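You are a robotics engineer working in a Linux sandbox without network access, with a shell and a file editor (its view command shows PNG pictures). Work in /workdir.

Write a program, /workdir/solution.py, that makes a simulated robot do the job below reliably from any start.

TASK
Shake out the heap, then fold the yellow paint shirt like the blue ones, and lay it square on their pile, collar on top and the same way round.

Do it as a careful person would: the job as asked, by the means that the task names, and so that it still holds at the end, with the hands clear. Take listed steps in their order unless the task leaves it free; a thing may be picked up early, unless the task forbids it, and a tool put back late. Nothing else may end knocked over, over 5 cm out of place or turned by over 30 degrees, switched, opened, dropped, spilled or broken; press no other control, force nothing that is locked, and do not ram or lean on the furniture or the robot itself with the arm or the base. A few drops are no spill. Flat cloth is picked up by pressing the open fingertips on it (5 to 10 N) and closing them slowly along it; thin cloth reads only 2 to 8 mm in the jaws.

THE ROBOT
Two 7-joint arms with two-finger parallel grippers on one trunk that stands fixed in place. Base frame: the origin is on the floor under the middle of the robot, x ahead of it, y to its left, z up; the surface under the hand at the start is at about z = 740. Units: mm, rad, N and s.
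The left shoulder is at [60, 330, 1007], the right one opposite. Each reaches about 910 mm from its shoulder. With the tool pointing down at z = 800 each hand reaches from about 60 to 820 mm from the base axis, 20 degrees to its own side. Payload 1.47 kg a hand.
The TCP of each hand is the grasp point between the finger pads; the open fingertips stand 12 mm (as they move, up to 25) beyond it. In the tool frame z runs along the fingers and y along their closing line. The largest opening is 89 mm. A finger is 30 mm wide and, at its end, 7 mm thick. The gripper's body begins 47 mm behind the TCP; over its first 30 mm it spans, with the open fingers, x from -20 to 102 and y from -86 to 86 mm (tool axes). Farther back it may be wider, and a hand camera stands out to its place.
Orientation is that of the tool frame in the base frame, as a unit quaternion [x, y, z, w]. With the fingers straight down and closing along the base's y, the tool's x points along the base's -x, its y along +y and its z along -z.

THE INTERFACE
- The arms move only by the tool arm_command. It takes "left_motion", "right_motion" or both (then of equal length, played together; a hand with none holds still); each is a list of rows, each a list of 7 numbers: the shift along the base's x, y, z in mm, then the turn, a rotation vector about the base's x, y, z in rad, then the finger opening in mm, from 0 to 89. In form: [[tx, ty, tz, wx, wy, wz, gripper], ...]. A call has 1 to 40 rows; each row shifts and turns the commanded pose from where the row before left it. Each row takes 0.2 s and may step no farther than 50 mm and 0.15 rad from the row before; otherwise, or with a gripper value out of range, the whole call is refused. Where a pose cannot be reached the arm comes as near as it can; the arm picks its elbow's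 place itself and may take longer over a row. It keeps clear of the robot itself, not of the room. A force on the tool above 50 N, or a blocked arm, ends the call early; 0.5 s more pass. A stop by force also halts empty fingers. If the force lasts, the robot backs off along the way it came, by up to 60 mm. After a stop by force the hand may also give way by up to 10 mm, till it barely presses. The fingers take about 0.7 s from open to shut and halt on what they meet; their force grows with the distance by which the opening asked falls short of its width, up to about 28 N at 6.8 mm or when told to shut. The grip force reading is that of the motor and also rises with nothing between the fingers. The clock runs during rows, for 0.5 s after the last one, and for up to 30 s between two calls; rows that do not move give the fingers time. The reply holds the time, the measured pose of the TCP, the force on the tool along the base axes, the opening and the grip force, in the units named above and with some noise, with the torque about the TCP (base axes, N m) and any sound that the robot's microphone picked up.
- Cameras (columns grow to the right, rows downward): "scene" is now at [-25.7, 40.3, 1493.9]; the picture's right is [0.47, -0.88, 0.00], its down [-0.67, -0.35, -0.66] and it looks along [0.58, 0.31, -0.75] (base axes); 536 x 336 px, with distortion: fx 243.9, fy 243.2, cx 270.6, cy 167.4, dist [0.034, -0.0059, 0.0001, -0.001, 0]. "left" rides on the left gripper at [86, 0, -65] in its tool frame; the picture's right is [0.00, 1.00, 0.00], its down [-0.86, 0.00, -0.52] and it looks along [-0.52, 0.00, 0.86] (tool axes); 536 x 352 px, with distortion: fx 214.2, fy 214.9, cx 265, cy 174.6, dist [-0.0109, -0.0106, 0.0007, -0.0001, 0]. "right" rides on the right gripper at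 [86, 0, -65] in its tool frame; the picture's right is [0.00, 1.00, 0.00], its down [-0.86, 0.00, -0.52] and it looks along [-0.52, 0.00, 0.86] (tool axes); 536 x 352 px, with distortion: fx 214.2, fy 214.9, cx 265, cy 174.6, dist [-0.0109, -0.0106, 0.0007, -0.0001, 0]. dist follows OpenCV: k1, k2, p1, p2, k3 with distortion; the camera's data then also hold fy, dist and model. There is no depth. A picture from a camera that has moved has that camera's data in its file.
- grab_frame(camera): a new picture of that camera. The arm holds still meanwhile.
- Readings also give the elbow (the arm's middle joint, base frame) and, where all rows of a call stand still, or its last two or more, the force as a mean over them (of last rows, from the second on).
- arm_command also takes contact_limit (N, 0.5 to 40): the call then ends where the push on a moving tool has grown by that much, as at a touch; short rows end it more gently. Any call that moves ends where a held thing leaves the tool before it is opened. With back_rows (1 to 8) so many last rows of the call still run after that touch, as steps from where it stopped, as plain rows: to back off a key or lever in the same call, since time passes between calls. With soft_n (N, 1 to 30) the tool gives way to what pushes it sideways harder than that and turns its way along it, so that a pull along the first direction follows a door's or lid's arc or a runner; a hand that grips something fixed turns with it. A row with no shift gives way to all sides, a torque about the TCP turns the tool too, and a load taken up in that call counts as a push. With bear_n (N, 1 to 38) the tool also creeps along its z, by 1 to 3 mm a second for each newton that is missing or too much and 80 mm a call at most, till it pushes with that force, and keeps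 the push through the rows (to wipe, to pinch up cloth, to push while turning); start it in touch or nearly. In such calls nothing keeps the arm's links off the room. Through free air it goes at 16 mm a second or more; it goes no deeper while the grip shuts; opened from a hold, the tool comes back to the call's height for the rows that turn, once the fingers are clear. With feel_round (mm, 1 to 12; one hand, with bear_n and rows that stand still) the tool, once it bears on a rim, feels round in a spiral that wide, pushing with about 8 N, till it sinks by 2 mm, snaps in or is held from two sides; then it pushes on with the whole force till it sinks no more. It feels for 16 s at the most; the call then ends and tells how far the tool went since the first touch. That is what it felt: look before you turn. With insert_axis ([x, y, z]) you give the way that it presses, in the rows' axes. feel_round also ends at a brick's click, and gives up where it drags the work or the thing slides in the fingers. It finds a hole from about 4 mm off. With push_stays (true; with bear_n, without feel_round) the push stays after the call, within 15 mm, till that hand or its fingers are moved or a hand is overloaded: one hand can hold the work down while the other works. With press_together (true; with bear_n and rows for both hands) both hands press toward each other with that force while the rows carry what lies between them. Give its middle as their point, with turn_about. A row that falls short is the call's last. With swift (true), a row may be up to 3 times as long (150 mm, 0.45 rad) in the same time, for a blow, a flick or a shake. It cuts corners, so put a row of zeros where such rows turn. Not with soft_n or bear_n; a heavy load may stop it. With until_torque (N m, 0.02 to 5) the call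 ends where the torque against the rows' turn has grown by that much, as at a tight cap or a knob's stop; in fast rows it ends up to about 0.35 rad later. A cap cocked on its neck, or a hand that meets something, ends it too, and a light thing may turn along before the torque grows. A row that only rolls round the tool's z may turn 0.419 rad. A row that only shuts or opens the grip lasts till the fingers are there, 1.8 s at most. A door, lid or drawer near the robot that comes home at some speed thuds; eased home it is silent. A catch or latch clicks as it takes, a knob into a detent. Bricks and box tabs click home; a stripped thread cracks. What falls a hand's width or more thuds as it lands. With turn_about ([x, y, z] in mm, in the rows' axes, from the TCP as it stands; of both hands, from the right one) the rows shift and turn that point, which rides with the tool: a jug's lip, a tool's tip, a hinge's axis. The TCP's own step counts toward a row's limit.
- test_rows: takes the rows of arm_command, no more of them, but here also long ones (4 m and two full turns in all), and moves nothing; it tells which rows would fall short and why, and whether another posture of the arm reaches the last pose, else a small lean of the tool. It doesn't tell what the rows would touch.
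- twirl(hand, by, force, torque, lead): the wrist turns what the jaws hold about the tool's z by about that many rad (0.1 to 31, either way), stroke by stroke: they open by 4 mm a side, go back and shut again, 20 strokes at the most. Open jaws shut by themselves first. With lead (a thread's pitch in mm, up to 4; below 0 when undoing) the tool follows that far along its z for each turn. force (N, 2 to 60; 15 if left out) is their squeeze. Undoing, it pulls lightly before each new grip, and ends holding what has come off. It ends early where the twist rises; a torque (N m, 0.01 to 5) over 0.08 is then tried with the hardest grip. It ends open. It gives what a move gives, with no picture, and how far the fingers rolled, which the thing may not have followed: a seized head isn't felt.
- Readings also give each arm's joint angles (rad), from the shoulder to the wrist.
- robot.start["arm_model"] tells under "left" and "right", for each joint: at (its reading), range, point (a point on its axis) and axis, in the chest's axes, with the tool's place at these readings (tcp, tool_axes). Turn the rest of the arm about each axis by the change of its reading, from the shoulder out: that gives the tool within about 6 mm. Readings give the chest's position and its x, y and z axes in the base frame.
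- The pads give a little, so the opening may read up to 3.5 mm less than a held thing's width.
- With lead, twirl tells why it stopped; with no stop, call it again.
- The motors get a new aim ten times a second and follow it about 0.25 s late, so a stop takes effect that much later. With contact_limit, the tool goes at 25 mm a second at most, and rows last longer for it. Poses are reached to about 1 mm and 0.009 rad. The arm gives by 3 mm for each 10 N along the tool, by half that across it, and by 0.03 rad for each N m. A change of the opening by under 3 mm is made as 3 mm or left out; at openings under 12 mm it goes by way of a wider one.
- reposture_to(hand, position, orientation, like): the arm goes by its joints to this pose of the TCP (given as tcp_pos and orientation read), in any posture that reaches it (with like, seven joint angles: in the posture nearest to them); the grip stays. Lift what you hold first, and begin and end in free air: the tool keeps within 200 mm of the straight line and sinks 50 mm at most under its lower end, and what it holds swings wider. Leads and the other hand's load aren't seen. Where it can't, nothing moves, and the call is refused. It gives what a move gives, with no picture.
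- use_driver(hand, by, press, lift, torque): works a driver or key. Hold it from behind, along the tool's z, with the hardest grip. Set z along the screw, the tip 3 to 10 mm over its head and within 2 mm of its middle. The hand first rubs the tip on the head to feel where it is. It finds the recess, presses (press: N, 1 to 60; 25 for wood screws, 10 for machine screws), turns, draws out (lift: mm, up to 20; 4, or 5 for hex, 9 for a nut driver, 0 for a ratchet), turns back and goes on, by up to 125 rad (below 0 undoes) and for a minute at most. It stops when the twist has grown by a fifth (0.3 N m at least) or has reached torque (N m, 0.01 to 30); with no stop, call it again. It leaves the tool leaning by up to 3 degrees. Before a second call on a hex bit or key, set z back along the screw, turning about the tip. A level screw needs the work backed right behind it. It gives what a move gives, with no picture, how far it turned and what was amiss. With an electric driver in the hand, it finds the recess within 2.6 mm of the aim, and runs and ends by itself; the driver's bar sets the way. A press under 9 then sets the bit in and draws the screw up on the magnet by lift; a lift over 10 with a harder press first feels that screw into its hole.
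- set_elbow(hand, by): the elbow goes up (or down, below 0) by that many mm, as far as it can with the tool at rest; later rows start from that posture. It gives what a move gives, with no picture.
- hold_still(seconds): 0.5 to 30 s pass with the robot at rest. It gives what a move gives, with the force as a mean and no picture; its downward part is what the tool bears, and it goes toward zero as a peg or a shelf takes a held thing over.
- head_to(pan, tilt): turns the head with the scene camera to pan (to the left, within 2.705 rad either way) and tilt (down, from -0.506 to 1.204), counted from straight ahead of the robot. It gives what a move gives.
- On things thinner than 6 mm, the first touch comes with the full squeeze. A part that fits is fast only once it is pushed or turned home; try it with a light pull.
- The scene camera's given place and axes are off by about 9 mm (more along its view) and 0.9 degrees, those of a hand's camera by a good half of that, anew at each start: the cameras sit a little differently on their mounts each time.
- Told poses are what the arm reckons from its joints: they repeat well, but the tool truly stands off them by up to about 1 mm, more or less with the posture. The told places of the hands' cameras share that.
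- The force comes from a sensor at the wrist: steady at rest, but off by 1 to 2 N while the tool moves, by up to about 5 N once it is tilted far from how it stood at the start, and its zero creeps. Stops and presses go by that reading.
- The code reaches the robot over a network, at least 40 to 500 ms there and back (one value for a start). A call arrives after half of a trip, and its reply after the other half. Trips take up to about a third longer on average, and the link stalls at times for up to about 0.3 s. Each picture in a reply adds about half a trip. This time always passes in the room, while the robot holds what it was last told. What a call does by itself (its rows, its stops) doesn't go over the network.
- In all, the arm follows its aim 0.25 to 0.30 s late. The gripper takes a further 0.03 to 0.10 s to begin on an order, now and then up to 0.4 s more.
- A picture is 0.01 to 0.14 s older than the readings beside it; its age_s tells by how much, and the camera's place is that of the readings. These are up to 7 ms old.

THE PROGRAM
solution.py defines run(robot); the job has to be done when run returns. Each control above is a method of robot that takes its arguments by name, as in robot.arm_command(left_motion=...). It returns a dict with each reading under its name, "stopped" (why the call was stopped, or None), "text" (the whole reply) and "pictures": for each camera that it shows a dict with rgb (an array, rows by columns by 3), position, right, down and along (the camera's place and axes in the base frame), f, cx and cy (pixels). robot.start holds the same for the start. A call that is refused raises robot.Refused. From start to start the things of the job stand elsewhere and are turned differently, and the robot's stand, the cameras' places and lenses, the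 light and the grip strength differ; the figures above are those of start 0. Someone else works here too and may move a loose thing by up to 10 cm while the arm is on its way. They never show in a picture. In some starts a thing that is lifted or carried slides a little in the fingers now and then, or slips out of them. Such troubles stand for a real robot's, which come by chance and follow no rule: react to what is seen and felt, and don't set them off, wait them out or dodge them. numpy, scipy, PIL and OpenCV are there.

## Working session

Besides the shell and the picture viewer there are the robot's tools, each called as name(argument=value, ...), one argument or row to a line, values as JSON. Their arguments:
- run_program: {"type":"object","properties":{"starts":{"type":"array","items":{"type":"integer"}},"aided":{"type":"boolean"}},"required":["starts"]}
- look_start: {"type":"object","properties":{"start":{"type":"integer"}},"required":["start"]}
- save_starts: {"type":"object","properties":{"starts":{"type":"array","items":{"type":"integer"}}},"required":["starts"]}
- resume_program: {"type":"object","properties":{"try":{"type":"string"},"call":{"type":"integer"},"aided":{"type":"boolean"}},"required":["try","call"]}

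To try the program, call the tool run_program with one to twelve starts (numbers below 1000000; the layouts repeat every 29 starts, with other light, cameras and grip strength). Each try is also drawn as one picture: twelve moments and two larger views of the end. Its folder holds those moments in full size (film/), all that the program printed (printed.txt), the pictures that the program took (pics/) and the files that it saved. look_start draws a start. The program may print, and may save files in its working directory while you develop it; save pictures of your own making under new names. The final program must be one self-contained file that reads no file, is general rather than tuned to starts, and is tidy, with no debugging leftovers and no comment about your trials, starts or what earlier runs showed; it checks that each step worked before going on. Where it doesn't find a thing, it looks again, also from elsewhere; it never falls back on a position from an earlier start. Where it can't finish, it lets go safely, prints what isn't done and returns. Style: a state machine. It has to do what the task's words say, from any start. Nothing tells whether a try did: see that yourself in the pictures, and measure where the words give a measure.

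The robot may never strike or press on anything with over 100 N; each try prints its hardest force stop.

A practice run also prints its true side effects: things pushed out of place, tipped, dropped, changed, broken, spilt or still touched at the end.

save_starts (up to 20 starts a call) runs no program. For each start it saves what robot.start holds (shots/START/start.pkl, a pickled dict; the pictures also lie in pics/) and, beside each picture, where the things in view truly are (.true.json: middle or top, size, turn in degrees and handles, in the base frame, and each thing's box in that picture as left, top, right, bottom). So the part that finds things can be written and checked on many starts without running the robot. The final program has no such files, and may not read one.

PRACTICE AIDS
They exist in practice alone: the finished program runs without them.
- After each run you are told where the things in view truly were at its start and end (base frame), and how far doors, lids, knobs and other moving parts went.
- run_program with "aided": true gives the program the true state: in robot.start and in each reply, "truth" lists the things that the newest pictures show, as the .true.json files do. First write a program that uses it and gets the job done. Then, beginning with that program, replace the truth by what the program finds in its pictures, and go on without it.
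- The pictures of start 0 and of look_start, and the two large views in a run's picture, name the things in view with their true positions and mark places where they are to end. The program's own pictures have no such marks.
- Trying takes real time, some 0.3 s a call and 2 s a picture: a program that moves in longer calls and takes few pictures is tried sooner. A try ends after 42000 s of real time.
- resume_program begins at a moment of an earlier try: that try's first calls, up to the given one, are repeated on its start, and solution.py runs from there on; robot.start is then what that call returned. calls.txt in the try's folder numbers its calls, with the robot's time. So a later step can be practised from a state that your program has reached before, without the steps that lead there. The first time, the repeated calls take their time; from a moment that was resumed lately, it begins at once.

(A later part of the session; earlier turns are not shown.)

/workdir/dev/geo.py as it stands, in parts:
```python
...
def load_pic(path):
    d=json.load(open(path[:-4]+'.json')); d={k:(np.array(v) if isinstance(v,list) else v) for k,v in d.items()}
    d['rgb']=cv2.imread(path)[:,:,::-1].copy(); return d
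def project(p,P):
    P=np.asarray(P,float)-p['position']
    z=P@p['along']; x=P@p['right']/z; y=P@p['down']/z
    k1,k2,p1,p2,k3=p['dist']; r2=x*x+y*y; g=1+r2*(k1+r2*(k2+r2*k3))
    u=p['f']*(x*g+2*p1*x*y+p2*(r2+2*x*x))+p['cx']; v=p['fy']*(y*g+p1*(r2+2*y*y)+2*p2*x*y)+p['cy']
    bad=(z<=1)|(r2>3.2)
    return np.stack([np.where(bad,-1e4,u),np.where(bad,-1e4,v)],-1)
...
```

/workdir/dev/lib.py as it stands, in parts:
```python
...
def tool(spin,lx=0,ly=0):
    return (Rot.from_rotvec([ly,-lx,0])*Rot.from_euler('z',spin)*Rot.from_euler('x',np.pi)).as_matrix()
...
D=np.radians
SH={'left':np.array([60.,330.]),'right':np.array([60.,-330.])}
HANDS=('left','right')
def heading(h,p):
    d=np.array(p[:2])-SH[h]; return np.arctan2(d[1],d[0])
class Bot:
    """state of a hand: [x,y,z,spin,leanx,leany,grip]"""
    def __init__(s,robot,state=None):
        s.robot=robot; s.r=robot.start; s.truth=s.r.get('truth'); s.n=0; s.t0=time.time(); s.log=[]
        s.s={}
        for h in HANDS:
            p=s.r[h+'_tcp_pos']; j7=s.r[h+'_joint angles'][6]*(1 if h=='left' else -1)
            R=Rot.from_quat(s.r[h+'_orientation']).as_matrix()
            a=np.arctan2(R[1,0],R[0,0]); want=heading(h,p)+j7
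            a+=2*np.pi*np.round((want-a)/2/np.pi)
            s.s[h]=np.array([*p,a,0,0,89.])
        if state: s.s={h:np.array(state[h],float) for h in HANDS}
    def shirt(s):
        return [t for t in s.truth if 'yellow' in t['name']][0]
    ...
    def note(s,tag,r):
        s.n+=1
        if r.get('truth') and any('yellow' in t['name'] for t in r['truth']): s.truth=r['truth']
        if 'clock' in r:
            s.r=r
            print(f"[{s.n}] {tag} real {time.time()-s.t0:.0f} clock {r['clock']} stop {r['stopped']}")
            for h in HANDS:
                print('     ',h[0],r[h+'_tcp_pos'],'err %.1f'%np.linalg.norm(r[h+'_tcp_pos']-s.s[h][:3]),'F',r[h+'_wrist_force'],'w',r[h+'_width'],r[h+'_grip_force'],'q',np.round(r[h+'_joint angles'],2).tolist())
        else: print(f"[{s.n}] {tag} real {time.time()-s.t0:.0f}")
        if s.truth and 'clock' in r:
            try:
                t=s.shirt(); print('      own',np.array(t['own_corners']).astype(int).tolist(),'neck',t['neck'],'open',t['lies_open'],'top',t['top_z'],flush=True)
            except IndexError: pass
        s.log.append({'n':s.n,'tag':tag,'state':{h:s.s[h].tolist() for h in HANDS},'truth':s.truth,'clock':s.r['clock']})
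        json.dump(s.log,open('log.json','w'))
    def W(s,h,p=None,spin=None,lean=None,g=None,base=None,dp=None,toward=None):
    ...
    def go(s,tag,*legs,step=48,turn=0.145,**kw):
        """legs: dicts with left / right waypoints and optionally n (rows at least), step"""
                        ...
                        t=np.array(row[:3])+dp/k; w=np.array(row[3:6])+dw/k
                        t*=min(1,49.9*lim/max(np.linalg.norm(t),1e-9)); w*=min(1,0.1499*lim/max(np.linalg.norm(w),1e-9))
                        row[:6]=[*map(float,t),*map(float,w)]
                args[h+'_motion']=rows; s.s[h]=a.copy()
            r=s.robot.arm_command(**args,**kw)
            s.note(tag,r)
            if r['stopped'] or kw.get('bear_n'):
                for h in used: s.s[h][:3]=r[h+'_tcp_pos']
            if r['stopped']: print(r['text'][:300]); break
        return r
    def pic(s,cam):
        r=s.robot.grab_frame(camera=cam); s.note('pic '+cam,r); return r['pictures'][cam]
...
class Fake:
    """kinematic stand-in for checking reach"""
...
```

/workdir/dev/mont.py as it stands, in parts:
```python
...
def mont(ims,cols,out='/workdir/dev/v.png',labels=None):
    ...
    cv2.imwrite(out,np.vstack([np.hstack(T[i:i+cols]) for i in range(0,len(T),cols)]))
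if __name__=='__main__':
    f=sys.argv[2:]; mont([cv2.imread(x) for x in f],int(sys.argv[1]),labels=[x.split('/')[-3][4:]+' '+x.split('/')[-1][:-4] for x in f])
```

View /workdir/dev/v.png

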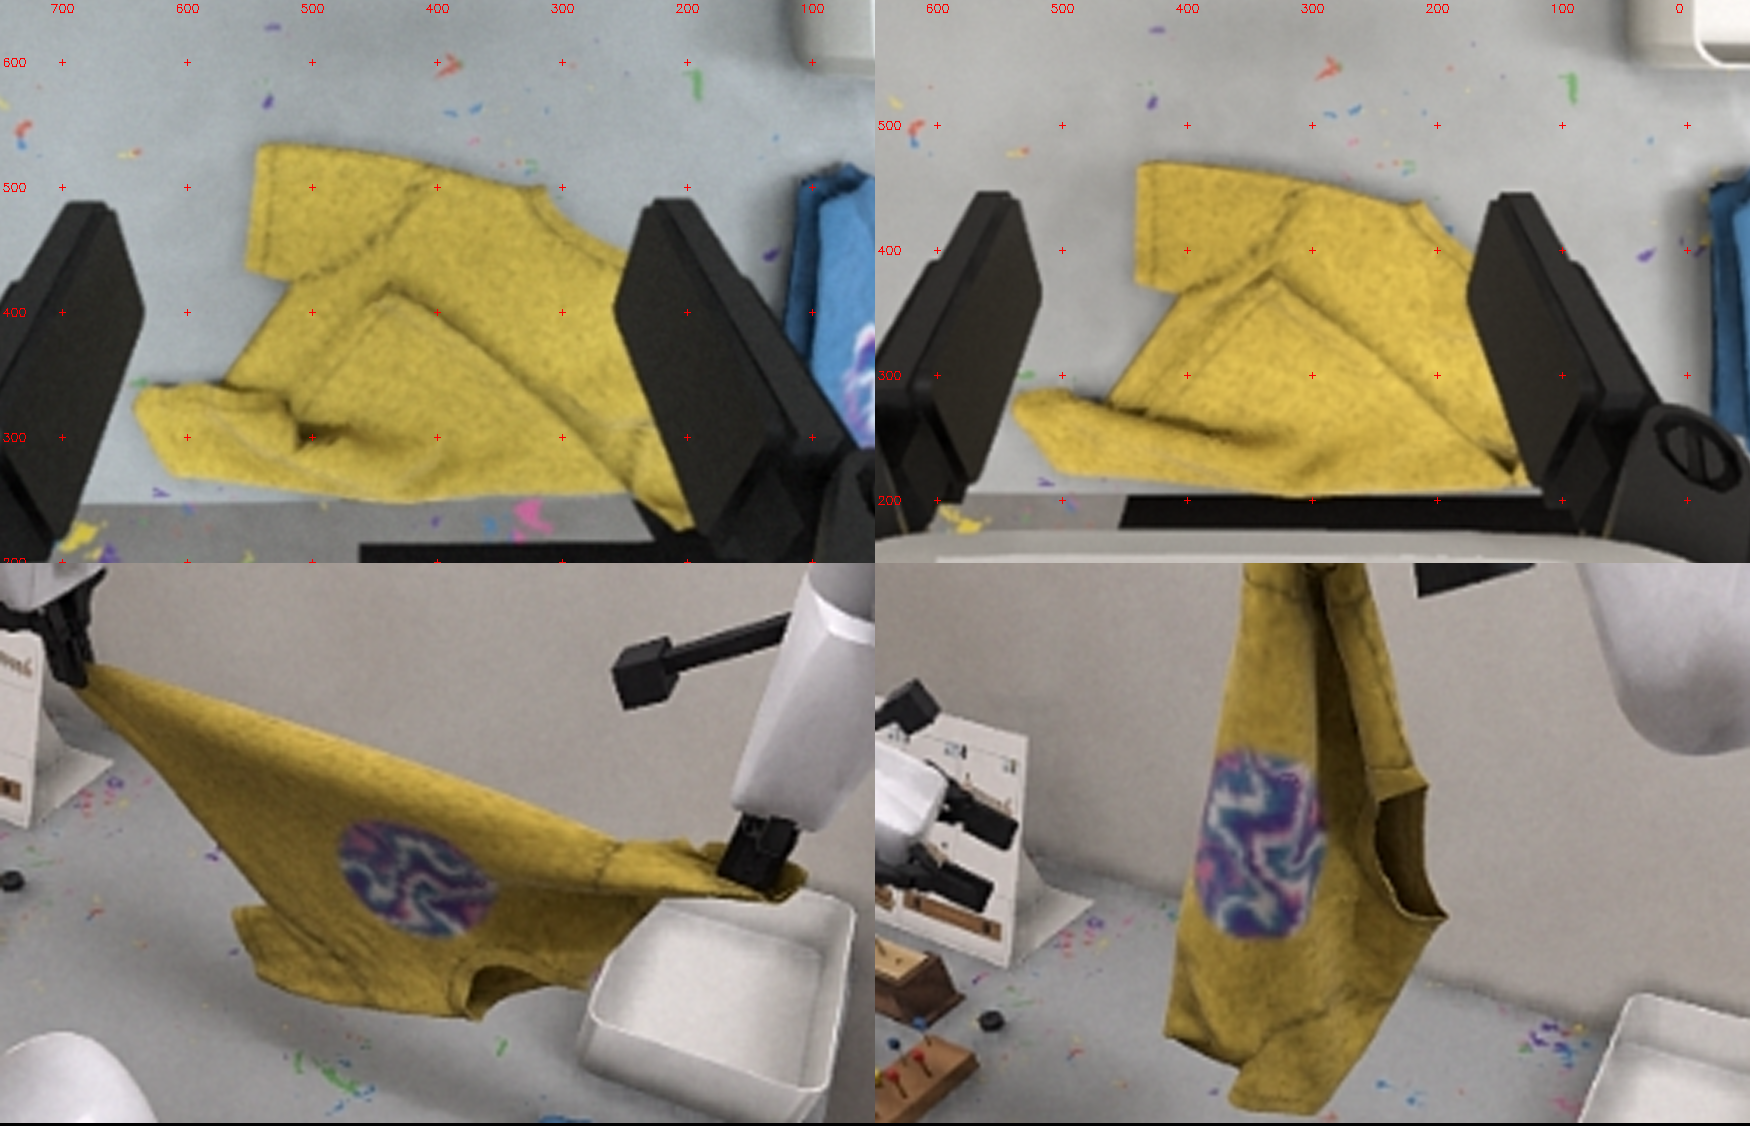

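```bash
cd /workdir
cat > dev/vis.py <<'E'
import numpy as np, cv2
from geo import project
TABLE=740.
X0,X1,Y0,Y1,CELL=100.,1000.,-350.,950.,2.
GX,GY=np.meshgrid(np.arange(X0,X1,CELL),np.arange(Y0,Y1,CELL),indexing='ij')
def to_xy(colrow):
    c=np.asarray(colrow,float); return np.stack([X0+c[...,1]*CELL,Y0+c[...,0]*CELL],-1)
def to_px(xy):
    p=np.asarray(xy,float); return np.stack([(p[...,1]-Y0)/CELL,(p[...,0]-X0)/CELL],-1)
def disc(mm):
    n=2*int(round(mm/CELL))+1; return cv2.getStructuringElement(cv2.MORPH_ELLIPSE,(n,n))
def top_view(pic,z):
    uv=project(pic,np.stack([GX,GY,np.full_like(GX,z)],-1)).astype(np.float32)
    h,w=pic['rgb'].shape[:2]
    seen=(uv[...,0]>0)&(uv[...,0]<w-1)&(uv[...,1]>0)&(uv[...,1]<h-1)
    return cv2.remap(np.ascontiguousarray(pic['rgb']),uv[...,0],uv[...,1],cv2.INTER_LINEAR),seen
def balance(rgb,seen):
    f=rgb.astype(np.float32)+1
    hi,lo=f.max(-1),f.min(-1)
    grey=seen&(hi>90)&(hi<250)&(lo>0.72*hi)
    ref=np.median(f[grey],axis=0) if grey.sum()>500 else np.full(3,170.,np.float32)
    return f/ref
def colours(rgb,seen):
    f=balance(rgb,seen); r,g,b=f[...,0],f[...,1],f[...,2]
    yellow=seen&(b<0.66*g)&(g>0.76*r)&(g<1.08*r)&(g>0.13)
    purple=seen&(b>1.12*g)&(r>0.95*g)&(b>0.2)
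    blue=seen&(b>1.45*r)&(g>1.2*r)&(b>0.15)
    return f,yellow,purple,blue
def biggest(mask):
    n,lab,st,_=cv2.connectedComponentsWithStats(mask.astype(np.uint8),connectivity=4)
    return lab==1+np.argmax(st[1:,4]) if n>1 else np.zeros(mask.shape,bool)
def filled(mask):
    out=np.zeros(mask.shape,np.uint8)
    cv2.drawContours(out,cv2.findContours(mask.astype(np.uint8),cv2.RETR_EXTERNAL,cv2.CHAIN_APPROX_SIMPLE)[0],-1,1,-1)
    return out>0
def morph(mask,op,mm): return cv2.morphologyEx(mask.astype(np.uint8),op,disc(mm))>0
def shirt_mask(pic,z=744):
    rgb,seen=top_view(pic,z); f,yellow,purple,blue=colours(rgb,seen)
    y=morph(morph(yellow,cv2.MORPH_CLOSE,3),cv2.MORPH_OPEN,5)
    y&=biggest(morph(y,cv2.MORPH_DILATE,10))
    if not y.any(): return y,y,rgb
    hull=np.zeros(y.shape,np.uint8); cv2.fillConvexPoly(hull,cv2.convexHull(cv2.findNonZero(y.astype(np.uint8))),1)
    ink=morph(morph((purple|blue)&(hull>0)&~y,cv2.MORPH_CLOSE,8),cv2.MORPH_OPEN,10)
    m=filled(biggest(morph(y|ink,cv2.MORPH_CLOSE,5)))
    return m,purple&m,rgb
def outline(mask,step=2.):
    c=to_xy(max(cv2.findContours(mask.astype(np.uint8),cv2.RETR_EXTERNAL,cv2.CHAIN_APPROX_NONE)[0],key=len)[:,0])
    s=np.r_[0,np.cumsum(np.linalg.norm(np.diff(np.vstack([c,c[:1]]),axis=0),axis=1))]
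    t=np.arange(0,s[-1],step); c=np.vstack([c,c[:1]])
    return np.stack([np.interp(t,s,c[:,0]),np.interp(t,s,c[:,1])],1)
def corners(mask,radius=45):
    """convex corners: (place, inward direction, share of a disc round it that is cloth)"""
    c=outline(mask); k=disc(radius).astype(np.float32); k/=k.sum(); m=mask.astype(np.float32)
    ij=np.round(to_px(c)).astype(int)
    at=lambda im: cv2.filter2D(im,-1,k)[ij[:,1],ij[:,0]]
    share=at(m); centre=np.stack([at(m*GX.astype(np.float32)),at(m*GY.astype(np.float32))],1)/share[:,None]
    out=[]
    for i in np.argsort(share):
        if share[i]>0.42: break
        if all(np.linalg.norm(c[i]-o[0])>radius for o in out) and share[i]<=share[np.arange(i-8,i+9)%len(c)].min():
            d=centre[i]-c[i]; out.append((c[i],d/np.linalg.norm(d),float(share[i])))
    return out
def show(rgb,mask=None,pts=(),polys=(),crop=(150,950,-200,850),scale=1):
    im=rgb[:,:,::-1].copy()
    if mask is not None: cv2.drawContours(im,cv2.findContours(mask.astype(np.uint8),cv2.RETR_EXTERNAL,cv2.CHAIN_APPROX_NONE)[0],-1,(0,0,255),1)
    for p in polys: cv2.polylines(im,[np.round(to_px(p)*8).astype(np.int32)],True,(255,0,0),1,cv2.LINE_AA,3)
    for p in pts: cv2.circle(im,tuple(np.round(to_px(p[:2])).astype(int).tolist()),3,(255,0,255),-1)
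    a,b,c,d=crop; im=im[int((a-X0)/CELL):int((b-X0)/CELL),int((c-Y0)/CELL):int((d-Y0)/CELL)][::-1,::-1]
    return cv2.resize(im,None,fx=scale,fy=scale,interpolation=cv2.INTER_CUBIC)
E
cd dev; python3 -c "
from vis import *; from geo import load_pic; from mont import mont; import time,pickle,glob
ims=[]
P=[load_pic(f) for f in ['../runs/005_start0/pics/029_left.png','../runs/005_start24/pics/030_left.png','../runs/005_start0/pics/017_left.png']+sorted(glob.glob('../runs/005_start2/pics/*left.png'))[-1:]]
P+=[pickle.load(open(f'../shots/{s}/start.pkl','rb'))['pictures']['left'] for s in (0,1,2,4,6,7,9,13)]
for p in P:
    t=time.time(); m,pr,rgb=shirt_mask(p); c=corners(m); print(round(time.time()-t,2),m.sum()*4,pr.sum()*4,[round(x[2],2) for x in c])
    ims.append(show(rgb,m,[x[0] for x in c],crop=(150,800,0,750)))
mont(ims,4)
"
```

```text
0.19 85096 0 [0.2, 0.28, 0.29, 0.3, 0.34, 0.38, 0.38]
0.16 73040 0 [0.25, 0.26, 0.29, 0.35, 0.37, 0.38, 0.4]
0.15 90148 2392 [0.24, 0.26, 0.27, 0.29, 0.3]
0.16 27784 0 [0.27, 0.27, 0.3, 0.34, 0.38]
0.16 31384 0 [0.27, 0.32, 0.32, 0.32, 0.36, 0.37, 0.37, 0.39, 0.39]
0.15 34348 0 [0.3, 0.35, 0.4, 0.4, 0.41]
0.15 32756 0 [0.3, 0.36, 0.38, 0.38, 0.39, 0.4, 0.4]
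0.16 30032 0 [0.28, 0.36, 0.38, 0.39, 0.4, 0.41, 0.41]
0.16 30256 0 [0.29, 0.36, 0.4, 0.4, 0.4, 0.41, 0.42]
0.16 29612 324 [0.31, 0.32, 0.32, 0.36, 0.37, 0.38, 0.39, 0.4]
0.15 32032 0 [0.3, 0.35, 0.38, 0.39, 0.39, 0.39, 0.4, 0.41]
0.16 29620 0 [0.29, 0.32, 0.37, 0.38, 0.38, 0.38, 0.41]
```

View /workdir/dev/v.png

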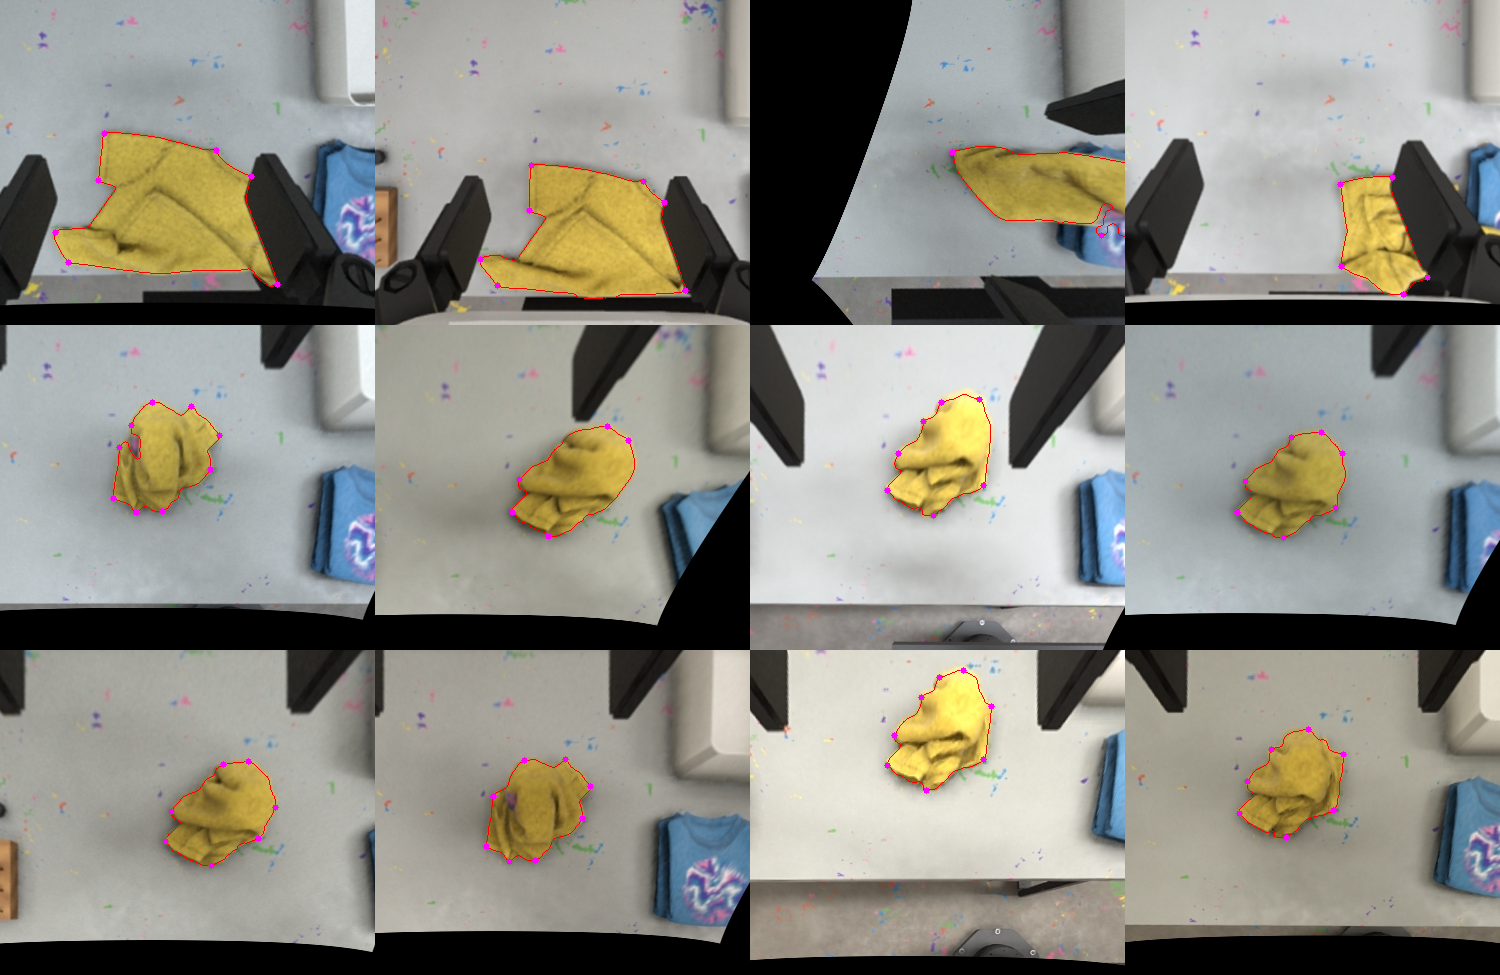

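```bash
cd /workdir; python3 - <<'E'
s=open('dev/lib.py').read()
s=s.replace("s.log.append({'n':s.n,'tag':tag,","s.log.append({'n':s.n,'tag':tag,'text':r.get('text'),")
s=s.replace("            if r['stopped']: print(r['text'][:300]); break","            if r['stopped']: break")
s=s.replace("stop {r['stopped']}\")","stop {(r['stopped'] or '')[:70]}\")")
s=s.replace("""s.t0=time.time(); s.log=[]""","""s.t0=time.time(); s.log=[]; s.npic=0""")
s+='''
def unit(a): return np.array([np.cos(a),np.sin(a)])
def ang(v): return float(np.arctan2(v[1],v[0]))
def wrap(a,about=0.,period=2*np.pi): return about+(a-about+period/2)%period-period/2
def stretch_of(h,p,lean):
    z=tool(0,*lean)[:,2]; f=np.array(p)-247*z-np.r_[SH[h],1007]
    return np.hypot(np.linalg.norm(f-(f@z)*z)-76,f@z)
def which_start(st):
    for s in range(29):
        d=pickle.load(open(f'/workdir/shots/{s}/start.pkl','rb'))
        if np.linalg.norm(np.subtract(d['left_tcp_pos'],st['left_tcp_pos']))+np.linalg.norm(np.subtract(d['right_tcp_pos'],st['right_tcp_pos']))<4: return s
    return -1
'''
open('dev/lib.py','w').write(s)
E
cat > solution.py <<'E'
import sys; sys.path.insert(0,'/workdir/dev')
from lib import *
import vis, cv2
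L,R='left','right'
T=740.
def grasp_pose(h,xy,closing,g=45,turn=0.,strict=False):
    """closing: heading of the closing line"""
    hd=heading(h,xy); s0=wrap(closing+np.pi/2,hd-turn/2,np.pi); rad=wrap(hd,s0,np.pi)
    for k in (0,.25,.5,.75,1):
        spin=s0+(rad-s0)*k; toward=wrap(spin,hd,np.pi)
        for t in D(np.arange(0,41,3)):
            z=T+23*np.cos(t)+15*np.sin(t)
            if stretch_of(h,[*xy,z],t*unit(toward))<=628: return np.r_[xy,z,spin,t*unit(toward),g]
        if strict: break
    return None
class Exp:
    def __init__(s,robot):
        s.b=b=Bot(robot); s.fake=isinstance(robot,Fake); s.id=which_start(robot.start)
        c=np.array(b.shirt()['centre']); s.dx=round((c[0]-525)/50)*50; s.dy=round((c[1]-420)/50)*50
        s.x0=250+s.dx; s.yP=b.pile()['centre'][1]+115; s.yC=810+s.dy; s.ym=(s.yP+s.yC)/2
        s.k=0; s.v=ORDER.index(s.id) if s.id in ORDER else 0
    def look(s,at=None,z=1280,release=False):
        b=s.b; W=b.W; at=(s.x0+225,s.ym-20) if at is None else at
        legs=[]
        if release: legs=[{L:W(L,g=max(b.s[L][6],45)),R:W(R,g=max(b.s[R][6],45)),'n':2},{h:W(h,dp=[0,0,110],g=89) for h in HANDS}]
        b.go('look',*legs,{L:W(L,[*at,z],spin=0,lean=[D(18),0],g=89),R:W(R,[400,20+s.dy,1020],spin=D(60),g=89)},swift=True,step=120,turn=.4)
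        p=b.pic(L); s.mask,s.ink,s.rgb=vis.shirt_mask(p); s.cor=vis.corners(s.mask)
        s.k+=1; t=b.shirt(); cv2.imwrite(f'top_{s.k:02d}.png',vis.show(s.rgb,s.mask,t['own_corners']+[t['neck']]))
        print('   look',s.k,'area',s.mask.sum()*4,'ink',s.ink.sum()*4,'open',t['lies_open'])
    def pinch(s,G,thick=4):
        b=s.b; W=b.W
        G={h:W(h,base=g,dp=[0,0,thick+5]) for h,g in G.items()}
        b.go('above',{h:W(h,base=g,dp=[0,0,90]) for h,g in G.items()},{h:W(h,base=g,dp=[0,0,20]) for h,g in G.items()},{**G,'n':1},swift=True,step=110,turn=.4)
        style=s.v%3
        steps=[[0],[.66,.36,0],[.5,0]][style]
        b.go('pinch',{**{h:W(h) for h in G},'n':3},*[{h:W(h,g=G[h][6]*f) for h in G} for f in steps],{h:W(h,g=0) for h in G},bear_n=7)
        for h in G: b.s[h][3:6]=G[h][3:6]
    def holds(s,h): return s.b.r[h+'_width']>0.8
    def shake(s,up):
        dn={h:s.b.W(h,base=w,dp=[0,0,-100]) for h,w in up.items()}
        return [up,up,dn,dn,up,up,dn,dn,up,up]
    def trail(s,c,tail_to_right=True):
        b=s.b; W=b.W
        s.pinch({L:grasp_pose(L,c[0]+20*c[1],ang(c[1])+np.pi/2)})
        P0=np.array([s.x0+130,s.yP+75]) if tail_to_right else np.array([s.x0+420,s.yC-200])
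        up={L:W(L,[*P0+[40,20],1350],spin=D(10),lean=[D(40),0] if tail_to_right else None)}
        b.go('lift shake',{L:W(L,dp=[0,0,120])},*s.shake(up),swift=True,step=120,turn=.3)
        if not s.holds(L): print('   LOST'); return
        b.pic('scene')
        hang=500 if s.fake else 1350-min(p[2] for p in b.shirt()['own_corners'])
        end=P0+(hang-30)*unit(D(75)) if tail_to_right else np.array([s.x0+70,s.yP+110])
        b.go('lay',{L:W(L,[*P0,T+hang],lean=[D(25),0] if tail_to_right else None)},{L:W(L,[*(P0+end)/2,T+hang/2+15])},{L:W(L,[*end,785])},swift=True,step=65)
    def spread(s,cr,cl,span=None,depth=300):
        b=s.b; W=b.W
        th0=ang(cl[0]-cr[0]); long=span is None or span>400; th=D(72 if long else 85); turn=wrap(th-th0)
        G={h:grasp_pose(h,c[0]+20*c[1],ang(c[1])+np.pi/2,turn=turn) for h,c in((R,cr),(L,cl))}
        s.pinch(G)
        if not(s.holds(L) and s.holds(R)): print('   MISSED'); return
        d=np.linalg.norm(G[L][:2]-G[R][:2]); d=d if span is None else max(d-10,span-55)
        zt=T+depth+70; yr=s.yP+30; xr=60+np.sqrt(790**2-(yr+330)**2); xr=min(xr,s.x0+depth+30)
        def both(p,th,d):
            return {R:W(R,p,spin=G[R][3]+wrap(th-th0)),L:W(L,[*(np.array(p[:2])+d*unit(th)),p[2]],spin=G[L][3]+wrap(th-th0))}
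        sw=[180,120,220,0][s.v%4]
        b.go('raise',{h:W(h,dp=[0,0,120]) for h in HANDS},both([xr-sw,yr,zt],D(75),d),swift=True,step=110,turn=.3)
        if not(s.holds(L) and s.holds(R)): print('   LOST'); return
        e=np.r_[unit(D(75)),0]; m=max(30,(560-d)/2) if span is None else 35
        b.go('stretch',{L:W(L,dp=m*e),R:W(R,dp=-m*e),'step':6},contact_limit=2)
        d=np.linalg.norm(b.s[L][:2]-b.s[R][:2])-8; print('   span',d)
        up=both([xr-sw,yr,zt],D(75),d)
        b.go('shake',*s.shake(up),up,swift=True,step=120)
        b.pic('scene')
        af=np.array([s.x0+45,min(s.yP+(45 if d>400 else 125),s.yC-60-d*np.sin(th))]); th=D(72 if d>400 else 85)
        b.go('lay',{**both([xr,yr,zt],D(68),d),'n':2},{**both([xr,yr,zt-130],D(68),d),'n':2},{**both([*(af*.6+.4*np.array([xr,yr])),T+35+(depth-95)*.4],th*.6+D(68)*.4,d),'step':55},{**both([*af,T+40],th,d),'step':50},swift=True,step=140)
    def unfold(s):
        b=s.b; first=True
        while b.r['clock']<135:
            t=b.shirt(); own=np.array(t['own_corners'])[:,:2]; lab={}
            for i in range(4):
                c=min(s.cor,key=lambda c:np.linalg.norm(c[0]-own[i]))
                if np.linalg.norm(c[0]-own[i])<28: lab[i]=c
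            ok=lambda h,c: grasp_pose(h,c[0]+20*c[1],ang(c[1])+np.pi/2) is not None and c[0][0]>s.x0-5
            print('   exposed',{i:(c[0].round().tolist(),ok(R,c)) for i,c in lab.items()})
            hemR=[i for i in(0,1) if i in lab and ok(R,lab[i])]
            if t['lies_open']>=.9 and len(hemR)==2: return True
            if first: s.trail(s.cor[0])
            elif any(3-i in lab for i in hemR):
                i=min([i for i in hemR if 3-i in lab],key=lambda i:own[i,0]); s.spread(lab[i],lab[3-i],340,470)
            elif hemR:
                c=lab[hemR[0]]; s.spread(c,max([k for k in s.cor if ok(L,k)],key=lambda k:np.linalg.norm(k[0]-c[0])))
            elif 0 in lab or 1 in lab: s.trail(lab.get(0) or lab.get(1),False)
            else: s.trail(min([c for c in s.cor if ok(L,c)],key=lambda c:c[2]))
            first=False
            s.look(release=True)
        return False
    def frame(s):
        t=s.b.shirt(); own=np.array(t['own_corners'])[:,:2]; o=(own[0]+own[1])/2; v=np.array(t['neck'][:2])-o; n=np.linalg.norm(v); v/=n
        return o,np.array([v[1],-v[0]]),v,n,own
    def fold_down(s):
        b=s.b; W=b.W; o,u,v,n,own=s.frame(); inset=[10,25][s.v%2]
        for side in(1,-1):
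            own=np.array(b.shirt()['own_corners'])[:,:2]
            H=max(own[:2],key=lambda p:side*(p-o)@u); S=max(own[2:],key=lambda p:side*(p-o)@u)
            P={R:H+22*v-side*inset*u,L:S-30*v-side*(15+inset)*u}
            G={h:grasp_pose(h,P[h],ang(u)) for h in P}; G={h:g for h,g in G.items() if g is not None}
            s.pinch(G); legs=[]
            for a in D(np.arange(22.5,181,22.5)):
                leg={}
                for h in G:
                    r=side*(P[h]-o)@u-84
                    leg[h]=W(h,[*(P[h]-side*u*r*(1-np.cos(a))),T+36+.85*r*np.sin(a)+a*3],lean=G[h][4:6])
                legs.append(leg)
            b.go('flap',*legs)
            s.look(release=True,at=o+v*210-[62,0],z=1200)
        a,c=(o+v*(n-12),o+v*15) if s.v%4<2 else (o+v*12,o+v*(n-15))
        G=grasp_pose(L,a,ang(v))
        s.pinch({L:G},8)
        b.go('half',*[{L:W(L,[*(a+(c-a)*(1-np.cos(t))/2),T+40+150*np.sin(t)+t*5])} for t in D(np.arange(15,181,15))])
        s.look(release=True,at=o+v*210-[62,0],z=1100)
    def fold_up(s):
        b=s.b; W=b.W; o,u,v,n,own=s.frame(); side=-1; g=[45,60][s.v%2]
        P={R:o+side*90*u+20*v,L:o+side*90*u+(n-32)*v}
        G={h:grasp_pose(h,P[h],ang(u),g=g,turn=-.6) for h in P}
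        s.pinch(G); d=n-52; th0=ang(v); th=D(20)
        v2=unit(th); u2=np.array([v2[1],-v2[0]]); o2=np.array([s.x0+45,s.yP+100])
        def both(uu,h):
            p=o2+20*v2+uu*u2
            return {R:W(R,[*p,T+23+h],spin=G[R][3]+wrap(th-th0)),L:W(L,[*(p+d*v2),T+23+h],spin=G[L][3]+wrap(th-th0))}
        b.go('raise',{h:W(h,dp=[0,0,150]) for h in HANDS},both(side*70,370),{**both(side*70,370),'n':3},swift=True,step=70,turn=.25)
        b.pic('scene')
        k=-side
        b.go('zlay',both(-k*70,310),both(k*85,175),both(k*85,175),both(k*20,150),both(-k*50,95),both(-k*88,15),step=35)
        s.look(release=True,at=o2+v2*210-[62,0],z=1200)
        (cc,(w,l),a)=cv2.minAreaRect(vis.outline(s.mask).astype(np.float32)); print('   strip',cc,w,l,a)
        o,u,v,n,own=s.frame()
        c=vis.outline(s.mask); mid=c[np.abs((c-o)@v-n/2)<15]; lo,hi=((mid-o)@u).min(),((mid-o)@u).max()
        inset=[20,8][s.v%4//2]
        P={R:o+v*(n/2+5)+u*(hi-inset),L:o+v*(n/2+5)+u*(lo+inset)}
        G={h:grasp_pose(h,P[h],ang(v if inset==20 else u),turn=-1.2 if h==L else 0) for h in P}
        if any(x is None for x in G.values()): print('out of reach'); return
        s.pinch(G,10); d=np.linalg.norm(P[R]-P[L]); th0=ang(v)
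        pile=b.pile(); th=D(pile['yaw']+90); v2=unit(th); u2=np.array([v2[1],-v2[0]]); pc=np.array(pile['centre'][:2])
        def both(vv,h):
            p=pc+vv*v2
            return {R:W(R,[*(p+u2*d/2),782+23+h],spin=G[R][3]+wrap(th-th0)),L:W(L,[*(p-u2*d/2),782+23+h],spin=G[L][3]+wrap(th-th0))}
        b.go('raise',{h:W(h,dp=[0,0,270]) for h in HANDS},both(112,240),{**both(112,240),'n':3},step=48)
        b.pic('scene')
        b.go('pile',both(108,200),both(20,150),both(-60,90),both(-100,20),step=35)
        b.go('let go',{**{h:W(h,g=40) for h in HANDS},'n':2},{h:W(h,dp=[0,0,100],g=40) for h in HANDS},{L:W(L,[pc[0]-62,pc[1],1120],spin=0,lean=[D(18),0],g=89),R:W(R,[350,-330,1050],spin=0,g=89)},swift=True,step=100,turn=.3)
        p=b.pic(L); cv2.imwrite('top_end.png',vis.show(vis.top_view(p,800)[0]))
ORDER=[0,1,2,3,4,6,7,9,11,13,17,24]
def run(robot):
    e=Exp(robot); print('start',e.id,'variant',e.v)
    e.look(z=1180)
    if not e.unfold(): print('NOT FLAT'); return
    if e.ink.sum()*4>2000: print('FACE UP'); e.fold_up()
    else: print('FACE DOWN'); e.fold_down()
if __name__=='__main__':
    import os; os.chdir('/tmp'); e=Exp(Fake(int(sys.argv[1]))); b=e.b; e.look(z=1180)
    off=np.array([e.dx,e.dy]); e.trail(e.cor[0]); e.look(release=True)
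    C=lambda x,y,a:(np.array([x,y])+off,unit(D(a)),.2)
    e.spread(C(380,290,70),C(500,740,250)); e.look(release=True)
    e.trail(C(500,740,250),False); e.look(release=True)
    e.spread(C(300,270,30),C(620,330,180),340,470); e.look(release=True)
    o=np.array([e.x0+182,e.yP+70]); v=unit(D(68)); u=np.array([v[1],-v[0]])
    def setup(o,u,v):
        t=b.shirt(); t['own_corners']=[[*(o+u*a+v*c),742] for a,c in((-148,0),(148,0),(246,325),(-246,325))]; t['neck']=[*(o+v*418),742]
    setup(o,u,v); e.fold_down()
    ol=e.look
    def look2(**k):
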